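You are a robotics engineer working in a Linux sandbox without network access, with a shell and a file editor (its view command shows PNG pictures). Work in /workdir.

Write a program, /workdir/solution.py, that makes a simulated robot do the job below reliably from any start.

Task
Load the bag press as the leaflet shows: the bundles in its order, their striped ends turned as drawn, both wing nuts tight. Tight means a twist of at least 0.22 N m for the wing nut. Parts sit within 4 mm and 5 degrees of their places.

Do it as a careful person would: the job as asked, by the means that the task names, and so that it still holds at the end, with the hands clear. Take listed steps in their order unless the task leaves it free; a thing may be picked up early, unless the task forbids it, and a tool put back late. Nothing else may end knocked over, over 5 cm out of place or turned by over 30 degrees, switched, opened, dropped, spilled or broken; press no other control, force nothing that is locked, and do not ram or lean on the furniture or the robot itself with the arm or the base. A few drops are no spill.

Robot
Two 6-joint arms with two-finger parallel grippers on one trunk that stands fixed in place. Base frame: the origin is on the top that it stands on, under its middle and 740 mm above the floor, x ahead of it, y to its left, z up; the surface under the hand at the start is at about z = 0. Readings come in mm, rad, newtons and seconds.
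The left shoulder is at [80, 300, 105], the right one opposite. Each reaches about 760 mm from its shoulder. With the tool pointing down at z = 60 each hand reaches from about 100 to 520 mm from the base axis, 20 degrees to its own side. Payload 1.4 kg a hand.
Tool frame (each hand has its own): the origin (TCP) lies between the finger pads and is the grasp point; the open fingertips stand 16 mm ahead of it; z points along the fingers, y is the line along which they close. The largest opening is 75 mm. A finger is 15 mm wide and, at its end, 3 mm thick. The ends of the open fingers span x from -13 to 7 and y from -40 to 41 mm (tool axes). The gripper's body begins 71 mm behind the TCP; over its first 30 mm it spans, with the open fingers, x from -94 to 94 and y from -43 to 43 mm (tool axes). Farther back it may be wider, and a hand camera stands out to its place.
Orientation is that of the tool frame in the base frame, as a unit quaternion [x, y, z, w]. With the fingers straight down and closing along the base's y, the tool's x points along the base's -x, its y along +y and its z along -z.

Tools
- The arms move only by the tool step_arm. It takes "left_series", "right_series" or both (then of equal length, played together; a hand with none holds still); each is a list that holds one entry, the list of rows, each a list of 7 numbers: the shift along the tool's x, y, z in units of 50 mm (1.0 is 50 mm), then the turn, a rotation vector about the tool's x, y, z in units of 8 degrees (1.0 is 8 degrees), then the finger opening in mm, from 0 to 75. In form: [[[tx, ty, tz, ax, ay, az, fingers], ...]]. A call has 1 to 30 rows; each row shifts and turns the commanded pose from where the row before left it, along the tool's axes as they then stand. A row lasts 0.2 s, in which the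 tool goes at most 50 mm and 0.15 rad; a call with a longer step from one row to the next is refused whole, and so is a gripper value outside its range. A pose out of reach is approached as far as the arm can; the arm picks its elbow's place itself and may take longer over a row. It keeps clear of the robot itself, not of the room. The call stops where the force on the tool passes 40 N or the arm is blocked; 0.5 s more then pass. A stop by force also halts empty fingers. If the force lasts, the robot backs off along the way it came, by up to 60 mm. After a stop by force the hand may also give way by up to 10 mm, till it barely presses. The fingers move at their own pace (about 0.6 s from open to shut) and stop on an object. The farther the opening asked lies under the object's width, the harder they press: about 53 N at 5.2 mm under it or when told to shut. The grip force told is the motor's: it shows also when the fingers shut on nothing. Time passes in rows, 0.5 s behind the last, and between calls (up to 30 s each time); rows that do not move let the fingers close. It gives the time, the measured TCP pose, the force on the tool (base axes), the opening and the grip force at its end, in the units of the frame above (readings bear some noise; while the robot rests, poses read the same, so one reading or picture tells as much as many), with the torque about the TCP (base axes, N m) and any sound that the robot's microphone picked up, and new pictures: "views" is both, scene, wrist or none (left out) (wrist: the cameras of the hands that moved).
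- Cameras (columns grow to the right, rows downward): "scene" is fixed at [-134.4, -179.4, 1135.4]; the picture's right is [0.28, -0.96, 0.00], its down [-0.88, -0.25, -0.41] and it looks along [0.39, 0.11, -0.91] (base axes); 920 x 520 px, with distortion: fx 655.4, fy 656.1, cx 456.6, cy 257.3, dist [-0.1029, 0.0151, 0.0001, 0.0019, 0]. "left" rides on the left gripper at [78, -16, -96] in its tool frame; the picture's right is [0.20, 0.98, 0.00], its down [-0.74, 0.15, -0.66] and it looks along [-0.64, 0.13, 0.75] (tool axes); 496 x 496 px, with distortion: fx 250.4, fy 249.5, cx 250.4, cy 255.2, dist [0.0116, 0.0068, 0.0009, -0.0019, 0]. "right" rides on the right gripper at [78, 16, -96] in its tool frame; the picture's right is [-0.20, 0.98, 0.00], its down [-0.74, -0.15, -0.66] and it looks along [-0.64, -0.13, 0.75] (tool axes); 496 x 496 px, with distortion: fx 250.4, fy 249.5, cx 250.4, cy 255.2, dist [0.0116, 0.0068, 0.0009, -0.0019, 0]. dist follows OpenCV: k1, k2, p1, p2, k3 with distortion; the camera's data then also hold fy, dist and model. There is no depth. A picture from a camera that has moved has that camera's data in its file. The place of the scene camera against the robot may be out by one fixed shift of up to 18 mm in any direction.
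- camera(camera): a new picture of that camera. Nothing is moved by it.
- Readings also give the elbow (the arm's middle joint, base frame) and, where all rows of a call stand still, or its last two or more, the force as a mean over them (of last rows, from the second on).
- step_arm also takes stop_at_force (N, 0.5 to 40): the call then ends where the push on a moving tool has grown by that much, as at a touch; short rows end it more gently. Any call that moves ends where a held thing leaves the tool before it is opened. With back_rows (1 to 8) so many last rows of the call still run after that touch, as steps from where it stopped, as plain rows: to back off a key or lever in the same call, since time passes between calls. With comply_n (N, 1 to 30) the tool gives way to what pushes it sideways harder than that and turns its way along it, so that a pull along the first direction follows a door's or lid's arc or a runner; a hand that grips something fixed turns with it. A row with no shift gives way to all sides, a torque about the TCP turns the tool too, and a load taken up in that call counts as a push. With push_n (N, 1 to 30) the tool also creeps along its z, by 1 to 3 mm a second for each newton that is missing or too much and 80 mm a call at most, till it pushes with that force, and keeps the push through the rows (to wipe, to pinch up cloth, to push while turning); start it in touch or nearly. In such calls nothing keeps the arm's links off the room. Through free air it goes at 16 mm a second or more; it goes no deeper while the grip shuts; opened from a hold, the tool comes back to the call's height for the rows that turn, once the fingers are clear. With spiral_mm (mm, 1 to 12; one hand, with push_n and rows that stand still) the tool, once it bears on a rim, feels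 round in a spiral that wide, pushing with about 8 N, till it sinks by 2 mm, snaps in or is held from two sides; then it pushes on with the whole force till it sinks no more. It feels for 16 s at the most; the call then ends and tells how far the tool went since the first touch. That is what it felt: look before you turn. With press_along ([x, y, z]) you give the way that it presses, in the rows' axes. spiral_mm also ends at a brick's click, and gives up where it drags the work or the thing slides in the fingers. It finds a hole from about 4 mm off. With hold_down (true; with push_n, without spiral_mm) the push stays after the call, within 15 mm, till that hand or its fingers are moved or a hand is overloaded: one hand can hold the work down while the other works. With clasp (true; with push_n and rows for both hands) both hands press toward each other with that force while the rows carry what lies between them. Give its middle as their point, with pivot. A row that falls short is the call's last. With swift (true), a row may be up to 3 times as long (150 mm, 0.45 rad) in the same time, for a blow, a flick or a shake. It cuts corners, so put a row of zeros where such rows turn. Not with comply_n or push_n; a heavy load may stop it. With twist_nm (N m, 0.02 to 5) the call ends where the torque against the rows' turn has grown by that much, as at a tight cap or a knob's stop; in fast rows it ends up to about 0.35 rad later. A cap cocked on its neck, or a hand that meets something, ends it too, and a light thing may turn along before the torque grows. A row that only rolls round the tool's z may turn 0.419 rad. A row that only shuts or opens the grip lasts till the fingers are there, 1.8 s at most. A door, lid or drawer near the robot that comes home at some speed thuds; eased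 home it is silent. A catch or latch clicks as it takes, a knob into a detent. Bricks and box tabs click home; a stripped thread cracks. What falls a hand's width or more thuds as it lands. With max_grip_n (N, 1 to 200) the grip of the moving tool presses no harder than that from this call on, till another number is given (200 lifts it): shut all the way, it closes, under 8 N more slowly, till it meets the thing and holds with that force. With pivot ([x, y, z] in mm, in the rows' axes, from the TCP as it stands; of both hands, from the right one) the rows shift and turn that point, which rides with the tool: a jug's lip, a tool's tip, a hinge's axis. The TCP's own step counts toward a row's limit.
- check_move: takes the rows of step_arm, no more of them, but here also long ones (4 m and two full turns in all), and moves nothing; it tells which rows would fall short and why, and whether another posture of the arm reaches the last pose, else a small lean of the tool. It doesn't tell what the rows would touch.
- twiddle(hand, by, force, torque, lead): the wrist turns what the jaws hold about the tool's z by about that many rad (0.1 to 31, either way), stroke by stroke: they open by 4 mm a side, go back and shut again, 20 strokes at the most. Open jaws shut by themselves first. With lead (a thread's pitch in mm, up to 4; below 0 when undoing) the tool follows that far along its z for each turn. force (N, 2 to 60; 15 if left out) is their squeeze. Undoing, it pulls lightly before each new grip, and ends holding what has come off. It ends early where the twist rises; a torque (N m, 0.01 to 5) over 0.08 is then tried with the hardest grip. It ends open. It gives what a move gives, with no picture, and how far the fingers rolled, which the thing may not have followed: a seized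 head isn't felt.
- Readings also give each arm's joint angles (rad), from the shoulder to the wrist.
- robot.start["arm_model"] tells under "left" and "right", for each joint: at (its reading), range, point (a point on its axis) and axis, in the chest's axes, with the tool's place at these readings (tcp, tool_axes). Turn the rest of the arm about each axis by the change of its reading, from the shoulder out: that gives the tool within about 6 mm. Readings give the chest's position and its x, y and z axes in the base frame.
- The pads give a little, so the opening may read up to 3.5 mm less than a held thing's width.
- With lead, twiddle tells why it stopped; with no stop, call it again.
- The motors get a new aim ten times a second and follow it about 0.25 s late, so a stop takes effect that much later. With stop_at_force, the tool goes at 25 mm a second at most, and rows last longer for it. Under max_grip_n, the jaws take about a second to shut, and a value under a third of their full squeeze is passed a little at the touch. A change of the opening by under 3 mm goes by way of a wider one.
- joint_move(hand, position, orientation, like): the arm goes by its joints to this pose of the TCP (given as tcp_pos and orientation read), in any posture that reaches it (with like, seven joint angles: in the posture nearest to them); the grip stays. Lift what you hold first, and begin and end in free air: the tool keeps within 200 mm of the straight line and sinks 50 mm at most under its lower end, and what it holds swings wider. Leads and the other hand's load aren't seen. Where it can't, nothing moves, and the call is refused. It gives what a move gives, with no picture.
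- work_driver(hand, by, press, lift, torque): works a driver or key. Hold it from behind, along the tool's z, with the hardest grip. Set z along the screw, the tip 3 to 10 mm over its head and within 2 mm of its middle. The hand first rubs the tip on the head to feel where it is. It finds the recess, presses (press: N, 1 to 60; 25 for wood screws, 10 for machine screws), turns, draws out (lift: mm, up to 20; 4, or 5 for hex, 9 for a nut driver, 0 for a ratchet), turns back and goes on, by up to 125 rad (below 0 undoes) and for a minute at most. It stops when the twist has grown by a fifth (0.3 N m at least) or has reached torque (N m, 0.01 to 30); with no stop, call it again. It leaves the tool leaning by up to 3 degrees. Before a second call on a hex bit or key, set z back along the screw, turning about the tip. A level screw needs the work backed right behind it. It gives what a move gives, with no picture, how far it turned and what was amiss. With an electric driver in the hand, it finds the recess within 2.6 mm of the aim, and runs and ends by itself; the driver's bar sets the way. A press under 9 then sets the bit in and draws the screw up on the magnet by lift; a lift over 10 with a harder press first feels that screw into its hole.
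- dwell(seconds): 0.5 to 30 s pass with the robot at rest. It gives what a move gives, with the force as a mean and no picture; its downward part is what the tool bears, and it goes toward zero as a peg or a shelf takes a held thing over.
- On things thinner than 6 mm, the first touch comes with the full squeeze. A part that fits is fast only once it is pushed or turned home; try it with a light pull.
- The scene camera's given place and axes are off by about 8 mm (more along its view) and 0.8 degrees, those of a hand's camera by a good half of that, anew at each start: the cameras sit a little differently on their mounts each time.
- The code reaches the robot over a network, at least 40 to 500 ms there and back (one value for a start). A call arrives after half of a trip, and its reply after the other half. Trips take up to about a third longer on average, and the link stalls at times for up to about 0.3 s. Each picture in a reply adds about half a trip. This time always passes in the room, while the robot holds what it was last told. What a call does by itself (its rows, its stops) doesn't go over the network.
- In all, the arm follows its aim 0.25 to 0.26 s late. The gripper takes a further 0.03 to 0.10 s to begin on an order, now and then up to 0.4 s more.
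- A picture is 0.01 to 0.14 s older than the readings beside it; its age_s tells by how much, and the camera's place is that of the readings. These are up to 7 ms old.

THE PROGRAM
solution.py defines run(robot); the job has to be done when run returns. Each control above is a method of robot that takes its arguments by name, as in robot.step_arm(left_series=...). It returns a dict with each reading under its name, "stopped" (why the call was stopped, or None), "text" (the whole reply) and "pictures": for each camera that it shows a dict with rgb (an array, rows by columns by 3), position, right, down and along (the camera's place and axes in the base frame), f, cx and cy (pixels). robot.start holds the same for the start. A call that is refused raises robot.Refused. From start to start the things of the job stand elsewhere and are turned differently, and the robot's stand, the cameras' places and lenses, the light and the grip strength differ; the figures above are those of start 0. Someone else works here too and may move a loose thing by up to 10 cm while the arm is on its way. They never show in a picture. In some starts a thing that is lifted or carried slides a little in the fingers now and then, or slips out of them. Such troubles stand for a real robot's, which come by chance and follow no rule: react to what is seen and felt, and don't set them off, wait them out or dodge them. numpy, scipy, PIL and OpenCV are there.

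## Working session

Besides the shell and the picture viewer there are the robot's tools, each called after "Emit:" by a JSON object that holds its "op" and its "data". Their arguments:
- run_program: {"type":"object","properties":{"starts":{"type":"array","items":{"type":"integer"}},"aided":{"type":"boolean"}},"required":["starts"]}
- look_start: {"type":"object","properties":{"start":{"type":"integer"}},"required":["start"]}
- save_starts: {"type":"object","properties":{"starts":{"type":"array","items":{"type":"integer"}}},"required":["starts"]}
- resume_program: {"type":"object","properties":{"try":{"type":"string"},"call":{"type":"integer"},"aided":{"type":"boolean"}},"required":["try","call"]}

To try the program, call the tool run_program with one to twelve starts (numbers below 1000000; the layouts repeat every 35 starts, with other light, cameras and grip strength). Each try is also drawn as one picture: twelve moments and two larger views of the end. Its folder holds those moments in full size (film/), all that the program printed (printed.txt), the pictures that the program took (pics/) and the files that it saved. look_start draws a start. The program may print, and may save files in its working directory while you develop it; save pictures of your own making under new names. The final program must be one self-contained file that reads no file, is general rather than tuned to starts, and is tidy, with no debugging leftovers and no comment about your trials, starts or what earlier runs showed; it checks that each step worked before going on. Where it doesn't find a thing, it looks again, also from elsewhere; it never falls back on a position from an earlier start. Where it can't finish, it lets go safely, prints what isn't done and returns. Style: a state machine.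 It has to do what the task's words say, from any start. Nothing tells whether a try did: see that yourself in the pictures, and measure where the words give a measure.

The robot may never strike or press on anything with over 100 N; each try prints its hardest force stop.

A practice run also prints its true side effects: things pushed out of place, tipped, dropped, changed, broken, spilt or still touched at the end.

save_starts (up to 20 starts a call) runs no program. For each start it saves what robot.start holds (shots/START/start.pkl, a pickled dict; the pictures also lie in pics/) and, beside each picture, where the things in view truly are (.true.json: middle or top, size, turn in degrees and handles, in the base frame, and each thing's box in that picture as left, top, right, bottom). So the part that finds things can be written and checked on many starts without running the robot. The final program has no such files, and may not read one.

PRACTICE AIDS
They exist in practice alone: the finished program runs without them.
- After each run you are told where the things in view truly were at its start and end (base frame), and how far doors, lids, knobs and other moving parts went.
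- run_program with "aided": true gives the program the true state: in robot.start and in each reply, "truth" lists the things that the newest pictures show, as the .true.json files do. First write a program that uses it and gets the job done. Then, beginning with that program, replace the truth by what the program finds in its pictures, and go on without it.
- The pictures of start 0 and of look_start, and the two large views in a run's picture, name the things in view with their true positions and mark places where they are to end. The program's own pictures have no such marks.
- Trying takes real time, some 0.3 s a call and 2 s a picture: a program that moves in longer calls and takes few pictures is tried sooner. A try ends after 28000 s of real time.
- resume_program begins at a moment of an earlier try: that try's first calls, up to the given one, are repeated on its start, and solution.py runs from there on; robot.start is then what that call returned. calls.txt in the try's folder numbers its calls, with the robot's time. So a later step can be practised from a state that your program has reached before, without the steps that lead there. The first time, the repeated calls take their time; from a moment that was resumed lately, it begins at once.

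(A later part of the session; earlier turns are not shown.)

```bash
cd /workdir && cat src/d_pictures.py src/e_world.py
```

```text
from c_shapes import *
# ------------------------------------------------------------------------------------------
# Pictures.  Each pixel gets one of TONES by its log(red / green), log(blue / green) and brightness.
# ------------------------------------------------------------------------------------------

TABLE_RGB = np.float32([95, 115, 101])


def chroma(rgb, blur):
    smooth = cv2.GaussianBlur(rgb, (0, 0), blur) + 2
    return np.log(smooth[..., 0] / smooth[..., 1]), np.log(smooth[..., 2] / smooth[..., 1]), smooth.mean(2)


class Shot:
    """One picture, balanced on the table's green, with the arms' readings beside it."""

    def __init__(self, picture, camera, reply):
        self.camera, self.dist = camera, np.array(picture['dist'], float)
        self.focal, self.centre = np.array([picture['f'], picture['fy']]), np.array([picture['cx'], picture['cy']])
        axes = np.array([picture['right'], picture['down'], picture['along']]).T
        self.given = pose(Rotation.from_matrix(axes).as_matrix(), picture['position'])
        self.joints = {side: read_joints(reply, side) for side in SIDES}
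        self.opening = {side: reply[side + '_gripper_width'] for side in SIDES}
        rgb = np.float32(picture['rgb'])
        red, blue, light = chroma(rgb, 1.)
        green = (red + blue < -0.22) & (red < -0.07) & (blue > -0.4) & (light > 30)
        self.rgb = rgb * (TABLE_RGB / np.median(rgb[green], 0)) if green.sum() > 500 else rgb
        self.size = np.array(rgb.shape[1::-1])
        red, blue, light = chroma(self.rgb, 0.8)
        light = np.log(light)
        misfit = [np.min([(red - a) ** 2 + 0.5 * (blue - b) ** 2 + 0.03 * (light - np.float32(np.log(c))) ** 2 for a, b, c in samples], 0)
                  for samples in TONES.values()]
        self.tones = (1 << np.argmin(misfit, 0)).astype(np.uint16)
        self.tones[[0, -1]] = self.tones[:, [0, -1]] = 0

    def project(self, points):
        """Pixels of points given in the camera's frame."""
        x, y = (np.clip(points[..., k] / points[..., 2].clip(1e-3), -1.3, 1.3) for k in (0, 1))
        k1, k2, p1, p2, k3 = self.dist
        r = x * x + y * y
        scale = 1 + r * (k1 + r * (k2 + r * k3)) + 2 * (p1 * y + p2 * x)
        return np.stack([x * scale + p2 * r, y * scale + p1 * r], -1) * self.focal + self.centre

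    def rays(self, pixels):
        flat_pixels = cv2.undistortPoints(((pixels - self.centre) / self.focal)[:, None], np.eye(3), self.dist)[:, 0]
        return np.c_[flat_pixels, np.ones(len(pixels))]

    def shows(self, points, border=5):
        pixels = self.project(points)
        return (points[..., 2] > 15) & (pixels > border).all(-1) & (pixels < self.size - border - 1).all(-1)

    def tone(self, pixels):
        """The tones at pixels; 0 outside the picture."""
        index = (pixels + 0.5).astype(int).clip(0, self.size - 1)
        return self.tones[index[..., 1], index[..., 0]]

    def colour(self, pixels):
        return cv2.remap(self.rgb, np.float32(pixels), None, cv2.INTER_LINEAR, borderMode=cv2.BORDER_REPLICATE)

    def find_edges(self, pixels, normals, tones, reach):
        """How far out along each normal lies an edge with the given tones on its inner side; NaN for none."""
        steps = int(2 * min(2.5 * reach.max(), 30)) + 4
        offsets = np.arange(-steps, steps + 1) / 2
        line = pixels[:, None] + offsets[:, None] * normals[:, None]
        aside = normals[:, None, ::-1] * [1, -1]
        profile = sum(self.colour(line + k * aside) for k in (-1, 0, 1)) / 3
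        contrast = norm(profile[:, 6:-2] - profile[:, 2:-6])
        seen, light, tones = self.tone(line), profile.sum(2), tones[:, None]
        inner, outer = seen[:, :-8], seen[:, 8:]
        darker = light[:, :-8] < 0.8 * light[:, 8:]
        fits = (inner & np.where(tones & WOOD, WOOD | TONE['brass'], tones) > 0) & (outer & tones == 0)
        fits |= (tones & TONE['darker'] > 0) & darker & ((inner & tones > 0) | (tones == TONE['darker']))
        fits |= (tones & TONE['shiny'] > 0) & (inner != TONE['table']) & (light[:, :-8] > light[:, 8:])
        fits &= (inner > 0) & (outer > 0) & (contrast > 10) & (abs(offsets[4:-4]) < 2.5 * reach[:, None])
        merit = (fits * np.minimum(contrast, 50) * np.exp(-0.5 * (offsets[4:-4] / reach[:, None]) ** 2))[:, 1:-1]
        before, here, after = contrast[:, :-2], contrast[:, 1:-1], contrast[:, 2:]
        merit *= (here >= before) & (here >= after)
        best = np.arange(len(pixels)), merit.argmax(1)
        fine = 0.25 * (before - after)[best] / np.minimum((before - 2 * here + after)[best], -1e-6)
        return np.where(merit[best] > 0, offsets[5:-5][best[1]] + fine, np.nan)


from d_pictures import *
# ------------------------------------------------------------------------------------------
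# The world: one estimate of the arms' errors, the scene camera's place and the things' poses,
# improved by each picture as in a Kalman filter.
# ------------------------------------------------------------------------------------------

BLOCK = {'left': slice(0, 30), 'right': slice(30, 60), 'scene': slice(60, 66)}
ERRORS = np.r_[ArmModel.SPREAD, ArmModel.SPREAD, 14, 14, 18, [0.014] * 3]
ON_TABLE = np.array([100, 100, 0.03, 0.0002, 0.0002, 0.25])
SLIDE, PINCH = np.array([1, 0.1, 1, 0.002, 0.006, 0.002]), shift(z=10)


def climb(score, start, spread, rounds, tries=300):
    """A random search from start for the best score; spread is a matrix that scales the steps."""
    rng = np.random.default_rng(0)
    for k in range(rounds):
        samples = np.vstack([start, start + 0.6 ** k * rng.normal(size=(tries, len(spread))) @ spread])
        start = samples[score(samples).argmax()]
    return start


class Sighting:
    """How a thing showed: the length of outline in view, in pixels, the share of it that was found,
    and the share where the table showed instead."""

    def __init__(self, length=0., found=0., bare=0.):
        self.length, self.found, self.bare = length, found, bare
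        self.confirmed = bool(length > 20 and found > 0.5 and bare < 0.12)
        self.refuted = bool(length > 20 and bare > 0.2)
        self.likely = bool(length > 20 and found > 0.3 and not self.refuted)


class World:
    def __init__(self):
        self.press, self.leaflet, self.parts = Thing('press'), Thing('leaflet'), [Thing('bundle', colour) for colour in COLOURS]
        self.parts += [Thing(kind) for kind in ('board', 'board', 'beam', 'nut', 'nut', 'washer', 'washer', 'sleeve', 'sleeve')]
        self.things = [self.press] + self.parts[:6] + [self.leaflet, Thing('ream')] + self.parts[6:]
        self.block = {thing: slice(66 + 6 * k, 72 + 6 * k) for k, thing in enumerate(self.things)}
        self.errors, self.joints = np.zeros(66), {}
        self.cov = np.diag(np.r_[ERRORS, np.zeros(6 * len(self.things))] ** 2)

    def doubt(self, thing, spread, frame=np.eye(4)):
        """Allow that the thing has shifted and turned by about spread, along its own axes or those of a frame on it."""
        block, R = self.block[thing], frame[:3, :3]
        moves = np.block([[R, np.cross(frame[:3, 3], R.T).T], [0 * R, R]]) * spread
        moves[5] *= not thing.round
        self.cov[block, block] += moves @ moves.T

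    def place(self, thing, where, spread, hand=None):
        """Take the thing to be at where, give or take spread; with hand, it rides along with that hand."""
        thing.pose, thing.hand = where, hand
        thing.hold = inv(where) @ self.model(hand).tool(self.joints[hand]) if hand else None
        self.cov[self.block[thing]] = self.cov[:, self.block[thing]] = 0
        self.doubt(thing, spread)

    def turn_round(self, thing):
        """Describe a thing that looks the same from both ends from its other end."""
        change = np.zeros(len(self.cov))
        change[self.block[thing]][5] = np.pi
        self.accept(change, self.cov)

    def model(self, side, change=np.zeros(66)):
        return ArmModel(side, (self.errors + change[:66])[BLOCK[side]])

    def follow(self, joints):
        """Take note of the arms' postures."""
        for side, q in joints.items():
            rest, kept = slice(BLOCK[side].stop - 6, BLOCK[side].stop), np.exp(-sweep(q - self.joints.get(side, q)) / 120)
            self.errors[rest] *= kept
            self.cov[rest] *= kept
            self.cov[:, rest] *= kept
            self.cov[rest, rest] += np.diag(ERRORS[rest] ** 2) * (1 - kept ** 2)
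            self.joints[side] = q
        for thing in self.things:
            if thing.hand:
                thing.pose = self.model(thing.hand).tool(self.joints[thing.hand]) @ inv(thing.hold)

    def find_mount(self, shots):
        """Learn where a hand's camera sits from where the open fingers show in its pictures."""
        shot, side = shots[0], shots[0].camera
        corners = FINGER_EDGE + [0, shot.opening[side] / 2, 0]
        edges = np.concatenate([np.linspace(corners[:-1], corners[1:], 13) * [1, sign, 1] for sign in (1, -1)], 1)

        def pixels(points, shifts):
            return shot.project(apply(inv(shift(*shifts.T) @ CAMERA[side]), points.reshape(-1, 3)))

        def score(shifts):
            at = pixels(edges[1::2], shifts)
            return sum(np.sqrt(norm(each.colour(at + k * normals) - each.colour(at - k * normals))).clip(max=7).sum(1)
                       for each in shots for k in (1, 3))

        normals = unit(pixels(edges[2::2], np.zeros(3)) - pixels(edges[1::2], np.zeros(3)))[:, ::-1] * [-1, 1]
        rough = climb(score, np.zeros(3), 5 * np.eye(3), 4, 1000)
        self.errors[BLOCK[side]][18:21] = climb(score, rough, np.diag([0.8, 0.8, 3]) @ CAMERA[side][:3, :3].T, 6)

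    def camera(self, shot, change=np.zeros(66)):
        if shot.camera == 'scene':
            return shot.given @ twist((self.errors + change[:66])[BLOCK['scene']])
        return self.model(shot.camera, change).camera(shot.joints[shot.camera])

    def in_view(self, shot, things, change):
        """The things' poses in the camera's frame, were the estimate changed by change."""
        places = [self.model(thing.hand, change).tool(shot.joints[thing.hand]) @ inv(thing.hold) if thing.hand else thing.pose
                  for thing in things]
        return inv(self.camera(shot, change)) @ np.array([T @ twist(change[self.block[thing]]) for thing, T in zip(things, places)])

    def slopes(self, shot, things, change):
        """How each pose of in_view twists with each element of change."""
        slopes = np.zeros((len(things), 6, len(change)))
        back = inv(self.in_view(shot, things, change))
        for name in {shot.camera} | {thing.hand for thing in things if thing.hand}:
            for k in range(66)[BLOCK[name]]:
                D = back @ self.in_view(shot, things, change + 1e-5 * (np.arange(len(change)) == k)) * 1e5
                slopes[..., k] = D[:, [0, 1, 2, 2, 0, 1], [3, 3, 3, 1, 2, 0]]
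        for slope, thing in zip(slopes, things):
            slope[:, self.block[thing]] = np.kron(np.eye(2), twist(change[self.block[thing]])[:3, :3].T)
        return slopes

    def hidden(self, shot, points, change=None):
        """Which points, in the camera's frame, lie behind the robot or behind a thing."""
        known = [thing for thing in self.things if thing.pose is not None]
        change = np.zeros(len(self.cov)) if change is None else change
        robot = TRUNK + [item for side in SIDES for item in
                         body_of(side, self.model(side, change).frames(shot.joints[side]), shot.opening[side])]
        back = inv(self.camera(shot, change))
        screens = [(back @ T, solid, 0.012) for T, solid in robot]
        screens += [(M, solid, 0.) for thing, M in zip(known, self.in_view(shot, known, change) if known else []) for solid in thing.looks]
        hidden, rays = ~shot.shows(points), unit(points)
        for M, solid, blur in screens:
            middle, back = apply(M, solid.middle), inv(M)
            margin = blur * norm(middle) - 0.3
            near = ~hidden & (norm(np.cross(rays, middle)) < solid.radius + margin)
            if near.any() and solid.distance(back[:3, 3]) > 12:
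                hidden[near] = solid.hides(back[:3, 3], apply(back, points[near]), margin)
        return hidden

    def outlines(self, shot, things, change):
        """The edge points of things that should show: owner, point, direction and tones of each."""
        poses = self.in_view(shot, things, change)
        pieces = [(k, *solid.outline(eye), solid.tones) for k, eye in enumerate(inv(poses)[:, :3, 3]) for solid in things[k].looks]
        owner, tones = (np.concatenate([[piece[i]] * len(piece[1]) for piece in pieces]).astype(int) for i in (0, 3))
        points, along = (np.vstack([piece[i] for piece in pieces]) for i in (1, 2))
        shown = ~self.hidden(shot, apply(poses[owner], points[:, None])[:, 0], change)
        return owner[shown], points[shown], along[shown], tones[shown]

    def fit(self, shot, things, within=np.inf):
        """The change that brings the things' outlines onto the picture's edges, what is then left of the doubt,
        and how each thing showed."""
        n = len(self.cov)
        change, narrowing = np.zeros(n), 1.
        for turn in range(7):
            if turn in (0, 1) and (turn == 0 or far):
                owner, points, along, tones = self.outlines(shot, things, change)
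                if len(owner) < 5:
                    return np.zeros(n), self.cov, [Sighting()] * len(things)
                slopes = self.slopes(shot, things, change)[owner]
            poses = self.in_view(shot, things, change)[owner]
            nudged = apply(poses, points[:, None] + 0.01 * np.vstack([np.zeros(3), np.eye(3)]))
            pixels = shot.project(nudged)
            pixels, flow = pixels[:, 0], 100 * (pixels[:, 1:] - pixels[:, :1])
            tangents = np.einsum('nk,nkj->nj', along, flow)
            normals = unit(tangents)[:, ::-1] * [-1, 1]
            pulls = np.einsum('nkj,nj->nk', flow, normals)
            J = np.einsum('nk,nkj->nj', np.c_[pulls, np.cross(points, pulls)], slopes)
            doubt = np.sqrt(((J @ self.cov) * J).sum(1).clip(0, within ** 2))
            if turn == 0:
                far = np.median(doubt) > 10
                if far:
                    change, narrowing = self.search(shot, pixels, flow, points, normals, tones, slopes), 0.4
                    continue
            reach = np.clip(1.5 * doubt, 1.5, 14) * narrowing + 0.8
            offsets = shot.find_edges(pixels, normals, tones, reach)
            weight = np.minimum(norm(tangents) / 6, 1) * np.isfinite(offsets)
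            weight /= np.array([thing.edge_noise for thing in things])[owner] ** 2 * (1 + np.bincount(owner, weight)[owner] / 40)
            wanted = np.nan_to_num(offsets) + J @ change
            misfit = np.nan_to_num(offsets)
            for scale in (reach, reach / 2, reach / 2):
                weighted = J.T * (weight / (1 + (misfit / scale) ** 2))
                cov = np.linalg.solve(np.eye(n) + self.cov @ weighted @ J, self.cov)
                change = cov @ weighted @ wanted
                misfit = wanted - J @ change
            narrowing *= 0.5
            if reach.max() < 1.6:
                break
        length = norm(tangents).clip(max=12) * (tones != TONE['darker'])
        found = np.isfinite(offsets) & (abs(misfit) < 1 + 0.4 * norm(pulls))
        bare = shot.tone(pixels - 2 * normals) == TONE['table']
        sums = [np.bincount(owner, length * share, len(things)) for share in (1, found, bare & ~found)]
        return change, (cov + cov.T) / 2, [Sighting(total, a / (total + 1e-9), b / (total + 1e-9)) for total, a, b in zip(*sums)]

    def search(self, shot, pixels, flow, points, normals, tones, slopes):
        """A rough change that lays the outlines on the right tones, however far off they are."""
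        few = np.flatnonzero(tones != TONE['darker'])[::len(tones) // 300 + 1]
        moves = np.einsum('nkj,nki->inj', np.concatenate([flow, np.cross(points[:, :, None], flow, axis=1)], 1)[few], slopes[few])

        def score(changes):
            at = pixels[few] + np.tensordot(changes, moves, 1)
            inner, outer = (shot.tone(at + k * normals[few]) for k in (-4, 4))
            return ((inner & tones[few] > 0) * (1. + (outer == TONE['table'])) - (inner == TONE['table'])).sum(1)

        variances, axes = np.linalg.eigh(self.cov)
        return climb(score, np.zeros(len(self.cov)), (axes * np.sqrt(variances.clip(0))).T, 6, 1500)

    def accept(self, change, cov):
        turn = np.eye(len(cov))
        for thing, block in self.block.items():
            step = twist(change[block])
            turn[block, block] = np.kron(np.eye(2), step[:3, :3].T)
            if thing.hand:
                thing.hold = inv(step) @ thing.hold
            elif thing.pose is not None:
                thing.pose = thing.pose @ step
        self.errors, self.cov = self.errors + change[:66], turn @ cov @ turn.T
        self.follow(self.joints)

    def see(self, shot, things=None):
        """Learn from a picture.  Returns how each thing showed; those that it refutes teach nothing."""
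        self.follow(shot.joints)
        things = [thing for thing in things or self.things if thing.pose is not None]
        sightings = dict.fromkeys(self.things, Sighting())
        while things:
            change, cov, results = self.fit(shot, things)
            sightings.update(zip(things, results))
            if not any(result.refuted for result in results):
                self.accept(change, cov)
                break
            things = [thing for thing in things if not sightings[thing].refuted]
        return sightings

    def find_in_fingers(self, shot, part):
        """Take a held part to have slid or swung between the fingers, if the picture fits that clearly better.
        Returns whether the picture shows the part at all."""
        self.doubt(part, 0.3 * SLIDE, part.hold @ PINCH)
        hold, cov, (unmoved,) = part.hold, self.cov, self.fit(shot, [part])[2]
        best = unmoved.confirmed * (unmoved.found + 0.08), hold, np.zeros(len(cov)), cov
        for swing in np.arange(-16, 17, 2 if part.long else 8) * DEG:
            part.hold, self.cov = hold @ PINCH @ spin(1, swing) @ inv(PINCH), cov.copy()
            self.doubt(part, SLIDE * [3, 1, 2, 1, 3 if part.long else 12, 1], part.hold @ PINCH)
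            change, narrowed, (sighting,) = self.fit(shot, [part], within=8.)
            if sighting.confirmed and sighting.found > best[0]:
                best = sighting.found, part.hold, change, narrowed
        part.hold = best[1]
        self.accept(*best[2:])
        return best[0] > 0

    def guesses(self, shot, thing, z):
        """Poses at the height z where the picture's tones look like the thing, each with its merit."""
        rng = np.random.default_rng(0)
        camera, solids = shift(z=-z) @ self.camera(shot), [solid for solid in thing.looks if solid.tones != TONE['darker']]
        back, eye, each = inv(camera), camera[:3, 3], 48 // len(solids)
        _, blobs, stats, _ = cv2.connectedComponentsWithStats(np.uint8(shot.tones.T & solids[0].tones > 0))
        sizes = stats[blobs, cv2.CC_STAT_AREA]
        pixels = np.argwhere((blobs > 0) & (sizes > 20) & (rng.random(sizes.shape) < 400 / sizes))
        if len(pixels) < 8:
            return []
        rays = shot.rays(pixels) @ camera[:3, :3].T
        rays = rays / -rays[:, 2:].clip(max=-0.01)
        rays = rays[~self.hidden(shot, apply(back, eye + rays * (eye[2] - 1)))]
        if len(rays) < 8:
            return []
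        inner = np.vstack([solid.middle + rng.uniform(0.55, 0.95, (each, 1)) * (np.resize(rng.permutation(solid.edge), (each, 3)) - solid.middle)
                           for solid in solids])
        tones, rim = np.repeat([solid.tones for solid in solids], each), BULK[thing.kind][0]
        telling, area = np.where(tones & PLAIN, 0.25, 1.), np.repeat([solid.area for solid in solids], each)
        outer = rng.permutation(rim.edge + 7 * unit((rim.face_a + rim.face_b) * [1, 1, 0]))[:32]

        def score(places):
            poses = back @ flat(*places.T)
            inside, around = (shot.tone(shot.project(apply(poses, points))) for points in (inner, outer))
            return ((inside & tones > 0) @ telling / telling.sum() * (1 + 0.7 * (around == TONE['table']).mean(1))
                    - 1.5 * (inside == TONE['table']) @ area / area.sum() - 0.3 * (around & solids[0].tones > 0).mean(1))

        rays, yaws = rng.choice(rays, 12000), rng.uniform(-np.pi, np.pi, 12000)
        within = apply(spin(2, yaws), rng.choice(inner[:each], (len(yaws), 1)))[:, 0]
        places = np.c_[(eye + rays * (eye[2] - within[:, 2:]) - within)[:, :2], yaws]
        places = places[(norm(places[:, :2] - [300, 0]) < 750) & (places[:, 0] > 0)]
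        places, best = places[np.argsort(-score(places))], []
        spread = np.diag([rim.radius / 12 + 2] * 2 + [15 / (rim.radius + 30)])
        while len(places) and len(best) < 5:
            ends = np.array([climb(score, places[0] + [0, 0, turn], spread, 4, 200) for turn in (0, np.pi)])
            best.append(ends[score(ends).argmax()])
            places = places[norm(places[:, :2] - places[0, :2]) > rim.radius / 4 + 15]
        merits = score(np.array(best)) if best else []
        return [(merit, flat(*place, z)) for merit, place in zip(merits, best) if merit > (1.45 if tones[0] & PLAIN else 0.8)]

    def find(self, shots, thing, z=0.):
        """Look for a thing whose place is not known, on the table or at the height z.  Returns whether the pictures show it."""
        guesses = [(merit, place, shot) for shot in shots for merit, place in self.guesses(shot, thing, z)]
        for _, place, shot in sorted(guesses, key=lambda guess: -guess[0])[:8]:
            if any(solid.distance(apply(inv(T) @ place, thing.looks[0].middle)) < 3
                   for rest in self.things if rest.pose is not None for T, solid in rest.bulk()):
                continue
            self.follow(shot.joints)
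            self.place(thing, place, ON_TABLE)
            change, cov, (sighting,) = self.fit(shot, [thing], within=3.)
            if sighting.confirmed:
                self.accept(change, cov)
                votes = [self.see(another, [thing])[thing] for another in shots if another is not shot]
                if sum(vote.refuted - vote.confirmed for vote in votes) < 1:
                    return True
            thing.pose = None
        return False
```

```bash
cd /workdir && cat src/f_planning.py src/g_arms.py; cat dev/z_debug.py
```

```text
from e_world import *
# ------------------------------------------------------------------------------------------
# Planning: which hand takes a part how, and along which way.
# ------------------------------------------------------------------------------------------

ROOMY, LOAD_MARGIN, LOOSE_JOINT, USABLE = 14., 8., 0.14, 0.2
HOVER, ENTRY, HEADROOM, SPARE, OPEN = 55., ROD_TOP + 7, 32., 12., 75.
TIP_HEIGHT = {'bundle': 5., 'board': 2., 'beam': 4., 'sleeve': 12., 'washer': 1.8, 'nut': 2.5}
HUB_TIPS, WING_TIPS, AROUND_WINGS = 4., 7., 68.
ANY_TURN, HALF_TURN = np.arange(-180, 180, 10) * DEG, np.array([0, np.pi])
SAME_TURNS = {'bundle': np.zeros(1), 'board': HALF_TURN, 'beam': HALF_TURN,
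              'sleeve': ANY_TURN, 'washer': ANY_TURN, 'nut': HALF_TURN}
PARKED = {'left': np.array([1.1, -0.3, 1.5, 1.35, 0., 0.]), 'right': np.array([-1.1, -0.3, 1.5, 1.35, 0., 0.])}


def other(side):
    return SIDES[side == 'left']


def grasp(tip_height, tilt, offset=0.):
    """The tool in a part's frame, facing along x, with the fingertips tip_height over the part's underside."""
    height = tip_height + 16 * np.cos(tilt) + np.maximum(7 * np.sin(tilt), -6 * np.sin(tilt))
    return aim(np.stack([offset - 13 * np.sin(tilt) + np.cos(tilt), 0 * tilt, height], -1), 0., tilt)


def grasps(kind):
    """The ways to hold a part, and what speaks against each."""
    if kind not in LONG:
        turn, tilt = grid([0, -12, 12, -22, 22, 90, 82, 98] if kind == 'nut' else [0], np.arange(-20, 48, 4)).T * DEG
        crosswise = turn > 1
        return (spin(2, turn) @ grasp(TIP_HEIGHT[kind] + 4 * crosswise, tilt),
                0.6 * abs(tilt - 12 * DEG) + abs(wrap(turn, np.pi / 2)) + 0.5 * crosswise)
    turn, tilt, offset = grid(HALF_TURN[:2 if kind == 'bundle' else 1], np.arange(-24, 44, 4) * DEG, np.arange(-45, 62, 5)).T
    return spin(2, turn) @ grasp(TIP_HEIGHT[kind], tilt, offset), 0.3 * abs(tilt) + abs(offset) / 200


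def span(kind, hold):
    """How wide the part is between the fingers."""
    return np.where((kind == 'nut') & (abs(hold[..., 0, 1]) > 0.7), LENGTH[kind], WIDTH[kind])


class Space:
    """The room that one arm has while the other is parked.  Postures near those in balked are avoided."""

    def __init__(self, world, side, without=None, balked=()):
        self.side, self.model, self.press = side, world.model(side), world.press
        self.balked = [q for owner, q in balked if owner == side]
        parked = body_of(other(side), world.model(other(side)).frames(PARKED[other(side)]), OPEN)
        self.obstacles = [(None, *item) for item in TRUNK + parked]
        self.obstacles += [(thing, *item) for thing in world.things if thing is not without and not thing.hand for item in thing.bulk()]
        self.middles = np.array([apply(T, solid.middle) for _, T, solid in self.obstacles])
        self.radii = np.array([solid.radius for _, _, solid in self.obstacles])

    def clearance(self, q, opening, load=None, support=None):
        """The least gap at each posture.  load is a part in the hand.
        support is what the fingertips may come close to, 'table' or 'stack'; without it the arm keeps well over the table."""
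        frames = self.model.frames(q)
        body = body_of(self.side, frames, opening)
        tips = [solid for _, solid in FINGER_BULK[:2]] if support else []
        if load:
            body += [(frames[-1] @ inv(load.hold), solid) for solid in BULK[load.kind]]
        gaps = np.full(len(q), 2 * ROOMY)
        for i, (T, solid) in enumerate(body):
            excuse, margin = ROOMY * (solid in tips), LOAD_MARGIN * bool(load and i == len(body) - 1)
            gaps = np.minimum(gaps, apply(T, solid.corners)[..., 2].min(1) + excuse - (0 if support or i == 0 else PRESS_TOP))
            apart = norm(apply(T, solid.middle[None]) - self.middles).min(0) - self.radii - solid.radius
            for k in np.flatnonzero(apart < 2 * ROOMY + margin):
                thing, U, obstacle = self.obstacles[k]
                if thing or i > 0 or norm(U[:3, 3] - FOOT[self.side][:3, 3]) > 1:
                    kept = margin + (-excuse * (thing.fitted and support == 'stack') if thing else 2)
                    gaps = np.minimum(gaps, separation(T, solid, U, obstacle, 2 * ROOMY + max(kept, 0)) - kept)
            if i > 2:
                gaps = np.minimum(gaps, separation(T, solid, frames[0], LINK_BULK[0], 2 * ROOMY))
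        return gaps

    def rate(self, tools, way, opening, support):
        """How well the arm reaches each tool pose along the shifts of way: from 0 (not at all) to 1."""
        q = self.model.joints(way[:, None] @ tools.reshape(-1, 4, 4))
        opening = np.broadcast_to(opening, tools.shape[:-2]).ravel()
        quality = np.minimum(slack(q).min(0) / LOOSE_JOINT, 1)
        for balked in self.balked:
            quality[(sweep(q - balked) < 60).any(0)] = 0
        for postures in q:
            live = quality > USABLE
            if live.any():
                quality[live] = np.minimum(quality[live], self.clearance(postures[live], opening[live], support=support) / ROOMY)
        return np.where(quality > USABLE, quality, 0).reshape(tools.shape[:-2])

    def route(self, start, goal, opening, load=None, leeway=1.):
        """Postures that lead from start to goal, or None.  They come closer to things than either end does by leeway at most."""
        ends = self.clearance(np.array([start, goal]), opening, load)
        rng = np.random.default_rng(0)
        nodes = np.array([start, goal, *(self.model.upward(q, height)[-1] for q in (start, goal) for height in (15, 35, 70))])
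        known = {}

        def free(i, j):
            if (i, j) not in known:
                q = np.linspace(nodes[i], nodes[j], int(sweep(nodes[j] - nodes[i]) / 14) + 2)
                wanted = np.min([ends[k] - leeway + sweep(q - nodes[k]) / (8 * leeway) for k in (0, 1)], 0).clip(max=ROOMY)
                known[i, j] = (self.clearance(q, opening, load) >= wanted).all()
            return known[i, j]

        for spread in (0., 0.15, 0.3, 0.5):
            share = rng.uniform(-0.3, 1.3, (120 if spread else 0, 1)).clip(0, 1)
            extra = start + (goal - start) * share + spread * rng.normal([0, -0.7, -0.7, 0, 0, 0], 1, (len(share), 6))
            extra = extra[slack(extra) > 0.05]
            if len(extra):
                nodes = np.vstack([nodes, extra[self.clearance(extra, opening, load) >= 2 * ROOMY - 1]])
            cost = sweep(nodes[:, None] - nodes) + 60
            for _ in range(60):
                for edge in (edge for edge in known if not known[edge]):
                    cost[edge] = np.inf
                before, path = dijkstra(cost, indices=0, return_predecessors=True)[1], [1]
                while path[0] > 0:
                    path.insert(0, before[path[0]])
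                if path[0] < 0:
                    break
                if all(free(i, j) for i, j in zip(path, path[1:])):
                    return nodes[path[1:]]
        return None

    def way_off(self, part, opening):
        """The sideways shift that frees a part, just gripped, from what lies close beside it."""
        shifts = shift(*np.vstack([[0, 0], circle(6, n=8), circle(12, n=8)]).T)
        poses = shift(z=8) @ shifts @ part.pose
        q = self.model.joints(shift(z=[[0], [HOVER - 8]]) @ poses @ part.hold)
        room = np.min([self.clearance(np.nan_to_num(q[0]), opening, support='stack')]
                      + [separation(poses, BULK[part.kind][0], U, obstacle, 7) for _, U, obstacle in self.obstacles], 0)
        return shifts[np.where(slack(q).min(0) > 0.02, room - norm(shifts[:, :2, 3]) / 5, -np.inf).argmax()]

    def views(self, point, distances):
        """Free postures in which the hand's camera has point in plain sight."""
        yaw, tilt, roll, distance = grid(ANY_TURN[::2], np.arange(-10, 61, 10) * DEG, [-0.3, 0, 0.3], distances).T
        sight = CAMERA[self.side][:3, 3] + distance[:, None] * [-0.3, 0, 0.954]
        q = self.model.joints(aim(point, yaw, tilt, roll) @ shift(*-sight.T))
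        q = q[slack(q) > LOOSE_JOINT]
        q = q[self.clearance(q, OPEN) >= 2 * ROOMY - 1] if len(q) else q
        eyes, free = self.model.camera(q)[:, :3, 3], np.ones(len(q), bool)
        for _, T, solid in self.obstacles:
            if solid.distance(apply(inv(T), point)) > 1:
                free &= ~solid.hides(apply(inv(T), point), apply(inv(T), eyes))
        return q[free]


class Carry:
    """One part's journey: by which hand, held how, to which pose, and whether that is its seat.
    Near the rods' tops the part may be rolled about its length."""

    def __init__(self, space, hold, goal, roll=0., final=True):
        self.side, self.press, self.hold, self.roll, self.final = space.side, space.press, hold, roll, final
        self.place, self.top = (inv(self.press.pose) @ goal, ENTRY) if final else (goal, goal[2, 3] + HOVER)

    @property
    def goal(self):
        return self.press.pose @ self.place if self.final else self.place

    def at(self, heights):
        """The part's poses with its underside at these heights over its goal."""
        return way_in(self.goal, self.roll, heights) @ self.goal


def way_in(goal, roll, heights):
    """The shifts of goal that bring it to these heights."""
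    heights = np.asarray(heights, float)
    rolls = roll * np.clip(1 - (ENTRY - heights) / (6 * abs(roll) / DEG + 1), 0, 1)
    return goal @ shift(z=heights - goal[2, 3]) @ spin(0, rolls) @ inv(goal)


def ways_to_seat(space, kind, seat, holds):
    """For each hold: its quality at the seat and the best carry with it."""
    goals = seat @ spin(2, ANY_TURN if kind == 'nut' else SAME_TURNS[kind])
    middle = max(ENTRY - 48, seat[2, 3])
    heights = np.unique(np.r_[np.linspace(seat[2, 3], middle, 4), np.linspace(middle, ENTRY, 5)])
    best = [(0., None)] * len(holds)
    for roll in np.array([0, 4, -4, 7, -7, 10, -10] if kind in LONG else [0]) * DEG:
        quality = space.rate(goals[:, None] @ holds, way_in(seat, roll, heights), span(kind, holds) + SPARE, 'stack')
        quality *= 1 - 3.5 * abs(roll)
        if kind == 'nut':
            quality = np.minimum(quality, 0.25 + 0.75 * np.min([np.roll(quality, k, 0) for k in range(8)], 0))
        merit = quality + 0.01 * sum(np.roll(quality, k, 0) for k in range(-3, 4)) * (quality > 0)
        for k, i in enumerate(merit.argmax(0)):
            if quality[i, k] > best[k][0]:
                best[k] = quality[i, k], Carry(space, holds[k], goals[i], roll * np.sign(goals[i, :3, 0] @ seat[:3, 0]))
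        if quality.max() > 0.6:
            break
    return best


def ways_to_take(space, kind, places, holds):
    """The quality of each hold on a part at each of places, and the turn of the part's frame that gives it."""
    turns = spin(2, SAME_TURNS[kind][::3 if len(places) > 1 and LENGTH[kind] < 50 else 1])
    quality = space.rate((places[:, None] @ turns)[:, :, None] @ holds, shift(z=[0, HOVER]), span(kind, holds) + SPARE,
                         'stack' if places[0, 2, 3] > 10 else 'table')
    merit = quality + 0.01 * sum(np.roll(quality, k, 1) for k in range(-3, 4)) * (quality > 0)
    return quality.max(1), turns[merit.argmax(1)]


def free_spots(space, kind, is_bare):
    """Poses on the bare table where a part has room all round."""
    yaws = np.arange(0, 360 if kind == 'bundle' else 180 if LENGTH[kind] > 50 else 1, 20) * DEG
    spots = flat(*grid(np.arange(110, 540, 35), np.arange(-560, 561, 35), yaws).T)
    cover = grid(np.linspace(-1, 1, 9) * (LENGTH[kind] / 2 + 12), np.array([-1, 0, 1]) * (WIDTH[kind] / 2 + 15), [0])
    spots = spots[is_bare(apply(spots, cover)).all(1)]
    for _, U, obstacle in space.obstacles:
        spots = spots[separation(spots, BULK[kind][0], U, obstacle, 21) > 20]
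    return spots


def plan_carry(spaces, part, seat, is_bare):
    """The best carry that brings the part to its seat, or else to a spot from where it can go there; or None."""
    holds, faults = grasps(part.kind)
    takes, puts, options = [], [], []
    for side, space in spaces.items():
        (at_start,), (turns,) = ways_to_take(space, part.kind, part.pose[None], holds)
        at_seat = ways_to_seat(space, part.kind, seat, holds)
        for hold, fault, take, turn, (put, carry) in zip(holds, faults, at_start, turns, at_seat):
            if take:
                takes.append((take - 0.3 * fault, side, turn @ hold))
            if put:
                puts.append((put - 0.3 * fault, side, hold))
            if take and put:
                options.append((min(take, put) + 0.3 * put - 0.3 * fault,
                                Carry(space, turn @ hold, carry.goal @ inv(turn), carry.roll * turn[0, 0])))
    if takes and puts and max([score for score, _ in options], default=0) < 0.5 * max(score for score, _, _ in puts):
        options += detours(spaces, part, takes, puts, is_bare)
    return max(options, key=lambda option: option[0])[1] if options else None


def detours(spaces, part, takes, puts, is_bare):
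    """Carries to a spot on the table, by one of takes, from where one of puts reaches the seat."""
    def best_few(items):
        items = sorted(items, key=lambda item: -item[0])
        return [item for side in SIDES for facing in (-1, 1)
                for item in [item for item in items if item[1] == side and item[2][0, 0] * facing >= 0][:2]]

    spots = free_spots(spaces['left'], part.kind, is_bare)
    onward = np.zeros(len(spots))
    for score, side, hold in best_few(puts) if len(spots) else []:
        onward = np.maximum(onward, ways_to_take(spaces[side], part.kind, spots, hold[None])[0][:, 0] * score)
    spots, onward, options = spots[onward > 0], onward[onward > 0], []
    for score, side, hold in best_few(takes) if len(spots) else []:
        (quality, turns) = (array[:, 0] for array in ways_to_take(spaces[side], part.kind, spots, hold[None]))
        merit = quality * onward * score - norm(spots[:, :2, 3] - part.pose[:2, 3]) / 5000
        k = np.where(quality > 0, merit, -1).argmax()
        if quality[k]:
            options.append((0.5 * merit[k], Carry(spaces[side], hold, spots[k] @ turns[k], final=False)))
    return options


def plan_strokes(spaces, nut):
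    """How to turn a nut on its rod the farthest at a time: the hand, its tilt, and its least and greatest yaw."""
    yaws, tilts, best = np.arange(-180, 180, 5) * DEG, np.arange(2, 46, 3) * DEG, (0,)
    tools = flat(*nut.pose[:2, 3], yaws, NUT_HOME) @ grasp(HUB_TIPS + 0 * tilts, tilts)[:, None]
    way = shift(z=[0, nut.pose[2, 3] - NUT_HOME + WING_TIPS - HUB_TIPS])
    for side, space in spaces.items():
        free = np.minimum(*(space.rate(tools, way, opening, 'stack') for opening in (WIDTH['nut'], AROUND_WINGS))) > 0.45
        for (tilt, row), first in itertools.product(zip(tilts, free), range(len(yaws))):
            count = np.argmin(np.r_[np.roll(row, -first), False])
            if count > best[0]:
                best = count, side, tilt, yaws[first], yaws[first] + (count - 1) * 5 * DEG
    return best[1:] if best[0] > 12 else None


from f_planning import *
# ------------------------------------------------------------------------------------------
# Moving an arm.
# ------------------------------------------------------------------------------------------

FRICTION_LAG = np.array([4, 8, 8, 10, 8, 10]) / 1000
ROW_UNITS = np.repeat([50., 8 * DEG], 3)


class Setback(Exception):
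    """Something did not go as planned."""


class Arm:
    """Moves one hand to true poses.  The rows are steps from the last command, so that command is tracked here."""

    def __init__(self, job, side):
        self.job, self.side = job, side
        self.command, self.opening = self.joints, self.reading('gripper_width')

    def reading(self, name):
        return self.job.reply[f'{self.side}_{name}']

    @property
    def joints(self):
        return read_joints(self.job.reply, self.side)

    @property
    def model(self):
        return self.job.world.model(self.side)

    @property
    def tool(self):
        return self.model.tool(self.joints)

    @property
    def load(self):
        return next((part for part in self.job.world.parts if part.hand == self.side), None)

    def run(self, postures, **options):
        """Pass through the postures, each in as few rows as may be.  Only a twist that was asked for may stop the call."""
        if not slack(np.array(postures)).min() > -0.01:
            raise Setback('a pose is out of reach')
        path = [self.command]
        for goal in postures:
            fine = links(np.linspace(path[-1], goal, 11))[-1]
            steps = inv(fine[:-1]) @ fine[1:]
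            speed = np.maximum(norm(steps[:, :3, 3]) / 44, Rotation.from_matrix(steps[:, :3, :3]).magnitude() / 0.135)
            path += [*np.linspace(path[-1], goal, int(10 * speed.max()) + 2)[1:]]
        poses = links(np.array(path))[-1]
        rows = [(untwist(step) / ROW_UNITS).tolist() + [self.opening] for step in inv(poses[:-1]) @ poses[1:]]
        for first in range(0, len(rows), 30):
            reply = self.job.note(self.job.robot.step_arm(**{self.side + '_series': [rows[first:first + 30]]}, **options))
            if reply['stopped']:
                break
        self.command = path[-1]
        if reply['stopped'] or np.greater(gap(poses[-1], links(self.joints)[-1]), (25, 0.2)).any():
            self.command = self.joints
            if not (reply['stopped'] and 'twist_nm' in options):
                raise Setback(reply['stopped'] or 'the arm fell short')
        return reply

    def relax(self):
        """In free air the command lies no farther from the joints than their friction allows."""
        self.command = np.clip(self.command, self.joints - FRICTION_LAG, self.joints + FRICTION_LAG)

    def grip(self, opening):
        if opening != self.opening:
            self.opening = float(opening)
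            self.run([self.command] * 4)

    def swing(self, *route):
        """Go straight by the joints from posture to posture, pausing at each."""
        self.relax()
        self.run(np.repeat(route, 2, 0))

    def travel(self, goal):
        """Go to the posture goal, round whatever is in the way."""
        if not slack(goal) > 0:
            raise Setback('a pose is out of reach')
        space = Space(self.job.world, self.side)
        for leeway in (1., 4.):
            route = space.route(self.joints, goal, self.reading('gripper_width'), self.load, leeway)
            if route is not None:
                return self.swing(*route)
        raise Setback('there is no free way')

    def line(self, *poses, step=15., **options):
        """Go straight from pose to pose."""
        self.relax()
        poses = [self.model.tool(self.command), *poses]
        self.run(self.model.joints(np.vstack([between(A, B, step) for A, B in zip(poses, poses[1:])])), **options)

    def rise(self, height):
        self.relax()
        self.run(self.model.upward(self.command, max(height, 0)))

    def creep(self, poses, within=0.5):
        """Come to the first pose and go on through the others, making up at each for the joints' lag."""
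        self.relax()
        goals = self.model.joints(poses)
        for _ in range(6):
            if gap(self.tool, poses[0])[0] < within:
                break
            self.nudge(goals[0] - self.joints)
        for before, goal in zip(goals, goals[1:]):
            self.nudge(goal - before + 0.6 * (before - self.joints))

    def nudge(self, change):
        rows = int(np.nan_to_num(sweep(change)) / 6) + 1
        self.run(np.linspace(self.command, self.command + change, rows + 1)[[*range(1, rows + 1), rows]])

    def shove(self, motions, **options):
        """Apply each of motions, given in the base frame, to the command as it stands, whatever the hand presses on."""
        return self.run(self.model.joints(motions @ self.model.tool(self.command)), **options)




# ---- development harness ----
import time, pickle, traceback, builtins
np.set_printoptions(precision=1, suppress=True, linewidth=200)
OUT = open('out.txt', 'w'); TRUTH = {}; LAST = [0]; RESUME = None; COUNT = [0]; SHOWN = []
KIND = {'press board': 'board', 'top beam': 'beam', 'spacer sleeve': 'sleeve', 'thick washer': 'washer', 'wing nut': 'nut', 'blotting paper ream': 'ream'}
def say(*a): builtins.print(*a, file=OUT, flush=True)
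def print(*a):
    say('PRINT', *a)
    if not str(a[0]).startswith('The leaflet shows: orange striped to the right, purple striped to the left, pink striped to the right'): builtins.print(*a)
def overlay(w, shot):
    im = (255 * (np.clip(shot.rgb[..., ::-1], 0, 255) / 255) ** .8).astype(np.uint8).copy()
    th = [t for t in w.things if t.pose is not None]
    if th:
        z = np.zeros(len(w.cov)); o, p, a, t = w.outlines(shot, th, z)
        if len(o):
            for u in shot.project(apply(w.in_view(shot, th, z)[o], p[:, None])[:, 0]): cv2.circle(im, tuple((u * 8).round().astype(int).tolist()), 5, (0, 0, 255), -1, cv2.LINE_AA, 3)
    return im
_note, _see, _find, _shoot, _run = Job.note, World.see, World.find, Job.shoot, Arm.run
def note(s, r):
    return _note(s, r)
class Counted:
    def __init__(s, robot): s.robot, s.start, s.Refused = robot, robot.start, robot.Refused; COUNT[0] = 1
    def __getattr__(s, name):
        def f(**kw):
            COUNT[0] += 1; r = getattr(s.robot, name)(**kw)
            if name != 'camera': LAST[0] = COUNT[0] - 1
            if r.get('truth') and r.get('pictures'): TRUTH[name == 'camera' and kw['camera']] = TRUTH['now'] = r['truth']
            return r
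        return f
def shoot(s, camera):
    x = _shoot(s, camera); x.n = COUNT[0] - 1; dump(s.world, x); return x
def dump(w, shot): pickle.dump(dict(world_state(w), camera=shot.camera, sj=shot.joints, so=shot.opening), open(f'w{shot.n:04d}.pkl', 'wb'))
def see(w, shot, things=None):
    if things is None: dump(w, shot)
    before = {t: (t.hold if t.hand else t.pose) for t in w.things}; g = _see(w, shot, things)
    if things is None:
        o = []
        for t, a in g.items():
            if a.length > 20 and (not a.confirmed or t is JOB[0].part) and t.edge_noise < 1:
                o.append(f'{str(t)[:3]}{"!" if a.refuted else "" if a.confirmed else "?"}({a.length:.0f},{a.found:.2f},{a.bare:.2f})')
        t = JOB[0].part; d = ''
        if t and before.get(t) is not None and t.pose is not None:
            d = untwist(before[t] @ inv(t.hold) if t.hand else inv(before[t]) @ t.pose) * [1, 1, 1, 57, 57, 57]
            d = f'{d} sd {np.sqrt(np.diag(w.cov)[w.block[t]].clip(0)) * [1, 1, 1, 57, 57, 57]}'
        say('   see', shot.n, shot.camera, sum(a.confirmed for a in g.values()), *o, d)
        cv2.imwrite(f'v{shot.n:04d}.jpg', overlay(w, shot))
    return g
_fif = World.find_in_fingers
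def fif(w, shot, t):
    h = t.hold; ok = _fif(w, shot, t); d = untwist(h @ inv(t.hold)) * [1, 1, 1, 57, 57, 57]
    if not ok or abs(d).max() > 1e-6: say('   SLID' if ok else '   UNSEEN', shot.n, d)
    return ok
World.find_in_fingers = fif
def find(w, shots, t, *a):
    ok = _find(w, shots, t, *a)
    if not ok or JOB[0].steps: say('   find', t, len(shots), t.pose[:2, 3] if ok else None)
    return ok
def arun(a, postures, **kw):
    try: return _run(a, postures, **kw)
    finally:
        r = a.job.reply; t = a.load
        say('     .', COUNT[0] - 1, a.side[0], len(postures), 'at', (t.pose if t else a.tool)[:3, 3], 'lag', a.tool[:3, 3] - a.model.tool(np.array(postures[-1]))[:3, 3], 'F', np.array(a.reading('force')), 'Mz', a.reading('ft_torque')[2], 'w', a.reading('gripper_width'), r['stopped'] or '')
Job.note, World.see, World.find, Job.shoot, Arm.run = note, see, find, shoot, arun
def rel(job, t):
    """the part in the press frame: estimated, and true if aided"""
    e = untwist(inv(job.world.press.pose) @ t.pose) * [1, 1, 1, 57, 57, 57]
    c = [x for x in TRUTH.get('now', []) if KIND.get(x['name'], x['name']) == str(t)]
    c = min(c, key=lambda x: norm(np.array(x['centre']) - t.pose[:3, 3])) if c else None
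    return f'{t} {t.pose[:3, 3]} rel {e}' + (f' true {c["centre"]} {c["yaw"]} {c["tilt"]} {c["foot_top_z"][0]}' if c else '')
def traced(name, f):
    def g(s):
        t = s.part
        say(name.upper(), COUNT[0] - 1, 't', s.reply['t'], 'cpu %.0f' % time.process_time(), rel(s, t) if t and t.pose is not None else '')
        if name == 'approach': c = s.carry; say('   carry', c.side, c.final, untwist(inv(DOWN) @ c.hold) * [1, 1, 1, 57, 57, 57], c.goal[:3, 3], 'roll %.0f' % (c.roll / DEG))
        if name == 'next_step': snapshot(s, name)
        return f(s)
    g.__name__ = name; return g
def world_state(w):
    return dict(errors=w.errors.copy(), cov=w.cov.copy(), joints=dict(w.joints), things=[(t.pose, t.hand, t.hold, t.fitted) for t in w.things])
def snapshot(s, name):
    pickle.dump(dict(world_state(s.world), state=name, steps=[(x.name, x.seat) for x in s.steps], tight=[s.world.things.index(t) for t in s.to_tighten], side=s.arm.side,
                     arms={k: (a.command, a.opening) for k, a in s.arms.items()}), open(f's{LAST[0]:04d}.pkl', 'wb'))
def restore(s, d):
    w = s.world; w.errors, w.cov, w.joints = d['errors'], d['cov'], d['joints']
    for t, x in zip(w.things, d['things']): t.pose, t.hand, t.hold, t.fitted = x
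    s.steps = [Step(*x) for x in d['steps']]; s.to_tighten = [w.things[k] for k in d['tight']]; s.arm = s.arms[d['side']]
    for k, a in s.arms.items(): a.command, a.opening = d['arms'][k]
    s.shots = [s.shoot('scene')]; s.begin = s.next_step
for _n in 'begin survey calibrate read_leaflet search next_step plan approach descend take bring thread lower release inspect start_nut reach_nut regrip stroke tighten recover give_up finish'.split():
    if hasattr(Job, _n): setattr(Job, _n, traced(_n, getattr(Job, _n)))
JOB = []
def run(robot):
    JOB.append(Job(Counted(robot)))
    try:
        if RESUME:
            import base64, zlib
            COUNT[0] = RESUME[0] + 1; restore(JOB[0], pickle.loads(zlib.decompress(base64.b64decode(RESUME[1]))))
        JOB[0].run()
    except Exception:
        say(traceback.format_exc()); builtins.print('CRASH', traceback.format_exc()[-300:])
    builtins.print('t', JOB[0].reply['t'], 'cpu %.0f' % time.process_time())
```

```bash
cd /workdir && cat dev/vt.py dev/layout.py dev/replay.py dev/summ.py dev/mk.sh; ls shots | head -50 | tr '\n' ' '; tail -3 runs/030_start1/out.txt
```

```text
import sys; sys.path[:0]=['/workdir/src','/workdir/dev']
from e_world import *
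import pickle,time,json,geo
np.set_printoptions(precision=2,suppress=True,linewidth=200)
KIND={'press board':'board','top beam':'beam','spacer sleeve':'sleeve','thick washer':'washer','wing nut':'nut','blotting paper ream':'ream'}
def name(t): return KIND.get(t['name'],t['name'])
def true_pose(t):
    P=flat(*t['centre'][:2],t['yaw']*DEG,t['foot_top_z'][0])
    return P@spin(2,np.pi/2)@shift(-96) if t['name']=='leaflet' else P
def nearest(th,truth,T=None):
    T=th.pose if T is None else T
    c=[true_pose(t) for t in truth if name(t)==str(th)]
    if not c: return None
    P=min(c,key=lambda P:norm(P[:3,3]-T[:3,3])); per={'bundle':2*np.pi,'leaflet':2*np.pi,'sleeve':1e-9,'washer':1e-9}.get(th.kind,np.pi)
    return np.r_[T[:3,3]-P[:3,3],np.degrees(wrap(yaw_of(T)-yaw_of(P),per))]
PAL={1<<k:c for k,c in enumerate([(0,90,0),(220,220,220),(30,30,30),(100,200,230),(30,70,130),(0,120,255),(200,0,130),(200,130,255),(0,255,255)])}
def labels(shot):
    lut=np.zeros((1024,3),np.uint8)
    for k,c in PAL.items(): lut[k]=c
    return lut[shot.tones]
def overlay(w,shot,sc=1,things=None):
    im=cv2.resize((255*(np.clip(shot.rgb[...,::-1],0,255)/255)**.8).astype(np.uint8),None,fx=sc,fy=sc,interpolation=cv2.INTER_CUBIC)
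    th=[t for t in things or w.things if t.pose is not None]
    if th:
        z=np.zeros(len(w.cov)); o,p,a,t=w.outlines(shot,th,z); uv=shot.project(apply(w.in_view(shot,th,z)[o],p[:,None])[:,0])
        for u in uv: cv2.circle(im,tuple((((u+.5)*sc-.5)*8).round().astype(int).tolist()),5,(0,0,255),-1,cv2.LINE_AA,3)
    return im
def sheet(ims,n,out='/workdir/tmp/a.png'):
    h=max(i.shape[0] for i in ims); w=max(i.shape[1] for i in ims); ims=[cv2.copyMakeBorder(i,0,h-i.shape[0],0,w-i.shape[1],0) for i in ims]
    while len(ims)%n: ims.append(ims[0]*0)
    cv2.imwrite(out,np.vstack([np.hstack(ims[i:i+n]) for i in range(0,len(ims),n)]))

PRESS={k:c for c,ks in {(330,0):(0,2,7,12,14,15,21,22,26,30,31,32,34),(330,50):(1,3,16),(330,100):(8,11,20,25),(330,150):(28,),(330,200):(23,),(330,-100):(9,17,27),(330,-200):(13,33),(330,-300):(18,),(280,-50):(5,24),(280,0):(19,),(280,50):(10,),(280,100):(29,),(230,0):(4,),(400,80):(6,)}.items() for k in ks}
def truth(s): return geo.things(s if s<40 else s%35)+[dict(name='press',centre=[*PRESS[s%35],15],yaw=47 if s%35==6 else 90,foot_top_z=[0,30])]
import sys; sys.path[:0]=['/workdir/src','/workdir/dev']
from c_shapes import *
import geo
np.set_printoptions(precision=2,suppress=True,linewidth=200)
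KIND={'press board':'board','top beam':'beam','spacer sleeve':'sleeve','thick washer':'washer','wing nut':'nut'}
PC={(330,0):(0,2,7,12,14,15,21,22,26,30,31,32,34),(330,50):(1,3,16),(330,100):(8,11,20,25),(330,150):(28,),(330,200):(23,),(330,-100):(9,17,27),(330,-200):(13,33),(330,-300):(18,),(280,-50):(5,24),(280,0):(19,),(280,50):(10,),(280,100):(29,),(230,0):(4,)}
def from_truth(ts):
    out=[]
    for t in ts:
        n=t['name']; P=flat(*t['centre'][:2],t['yaw']*DEG,t['foot_top_z'][0])
        if n in KIND: out.append(Thing(KIND[n],P))
        elif 'bundle' in n: out.append(Thing('bundle',P,n.split()[0]))
        elif n=='leaflet': out.append(Thing('leaflet',P@spin(2,np.pi/2)@shift(-96)))
    return out
def layout(s):
    th=from_truth(geo.things(s)); c=[k for k,v in PC.items() if s%35 in v]
    th.append(Thing('press',flat(*c[0],np.pi/2) if c else flat(400,130,133*DEG))); return th
from vt import *
from h_job import *
import glob
def rundir(r): return sorted(glob.glob(f'/workdir/runs/{r}*'))[0] if not r.startswith('/') else r
def world_of(d):
    w=World(); w.errors,w.cov,w.joints=d['errors'],d['cov'],d['joints']
    for t,x in zip(w.things,d['things']): t.pose,t.hand,t.hold,t.fitted=x
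    return w
def picfile(r,n):
    cams=[int(l.split()[0]) for l in open(f'{r}/calls.txt') if l.split()[-1]=='camera']
    files=sorted((f for f in glob.glob(f'{r}/pics/*.png') if '/000_' not in f),key=lambda f:int(f.split('/')[-1].split('_')[0]))
    return files[len(files)-len(cams)+cams.index(n)]
def load(r,n):
    r=rundir(r); d=pickle.load(open(f'{r}/w{n:04d}.pkl','rb')); c=d['camera']; f=picfile(r,n); assert c in f,(c,f)
    p=json.load(open(f[:-3]+'json')); p['rgb']=cv2.imread(f)[...,::-1]
    import d_pictures; old=d_pictures.read_joints; d_pictures.read_joints=lambda reply,side:d['sj'][side]
    sh=Shot(p,c,{k+'_gripper_width':v for k,v in d['so'].items()}); d_pictures.read_joints=old
    return world_of(d),sh
import sys,re,glob
for r in sys.argv[1:]:
  for d in sorted(glob.glob(f'/workdir/runs/{r}*'),key=lambda d:int(d.split('start')[1])):
    L=open(d+'/out.txt').read().split('\n'); out=[]; st=None; hops=0; strokes=0; cur=''
    for l in L:
        m=re.match(r'([A-Z_]+) (\d+) t ([\d.]+)',l)
        if m:
            if st=='THREAD': cur+=f'h{hops}'
            st=m[1]; hops=0; t=m[3]
            if st=='STROKE': strokes+=1
            if st=='SEARCH': cur+='S'
            if st=='RECOVER': cur+=f'!{m[2]}'
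            if st=='TIGHTEN': cur+='T'
            if st=='NEXT_STEP': out.append(cur+(f'n{strokes}' if strokes else '')); cur=''; strokes=0
        if l.startswith('   carry'): cur+=l.split()[1][0].upper() if 'True' in l else l.split()[1][0]
        if st=='THREAD' and re.match(r'     \. \d+ \w 5 ',l): hops+=1
    print(d.split('/')[-1][4:].replace('start',''),t,' '.join(x or '-' for x in out),cur)
#!/bin/bash
# mk.sh [final | resume RUN/sNNNN.pkl [extra.py] | extra.py]: build solution.py
cd /workdir
if [ "$1" = final ]; then python dev/build.py solution.py src/[a-h]_*.py
elif [ "$1" = resume ]; then
python - "$2" > tmp/resume.py <<'P'
import sys,base64,zlib,re
print('RESUME = (%d, %r)' % (int(re.search(r's(\d+)\.pkl',sys.argv[1])[1]), base64.b64encode(zlib.compress(open(sys.argv[1],'rb').read())).decode()))
P
python dev/build.py solution.py src/[a-h]_*.py dev/z_debug.py tmp/resume.py "${@:3}"
else python dev/build.py solution.py src/[a-h]_*.py dev/z_debug.py "$@"; fi
python -m py_compile solution.py && wc -l solution.py
0 1 10 11 12 13 14 15 16 17 18 19 2 20 21 22 23 24 25 26 27 28 29 3 30 31 32 33 34 35 36 37 38 39 4 5 6 7 8 9 FINISH 764 t 1206.5 cpu 43 
     . 765 r 4 at [ 162.4 -525.9  284.9] lag [-5.3  0.7  3.8] F [-0.2 -0.4 -1.4] Mz 0.03 w 68.4 
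PRINT The press is loaded and both nuts are tight.
```

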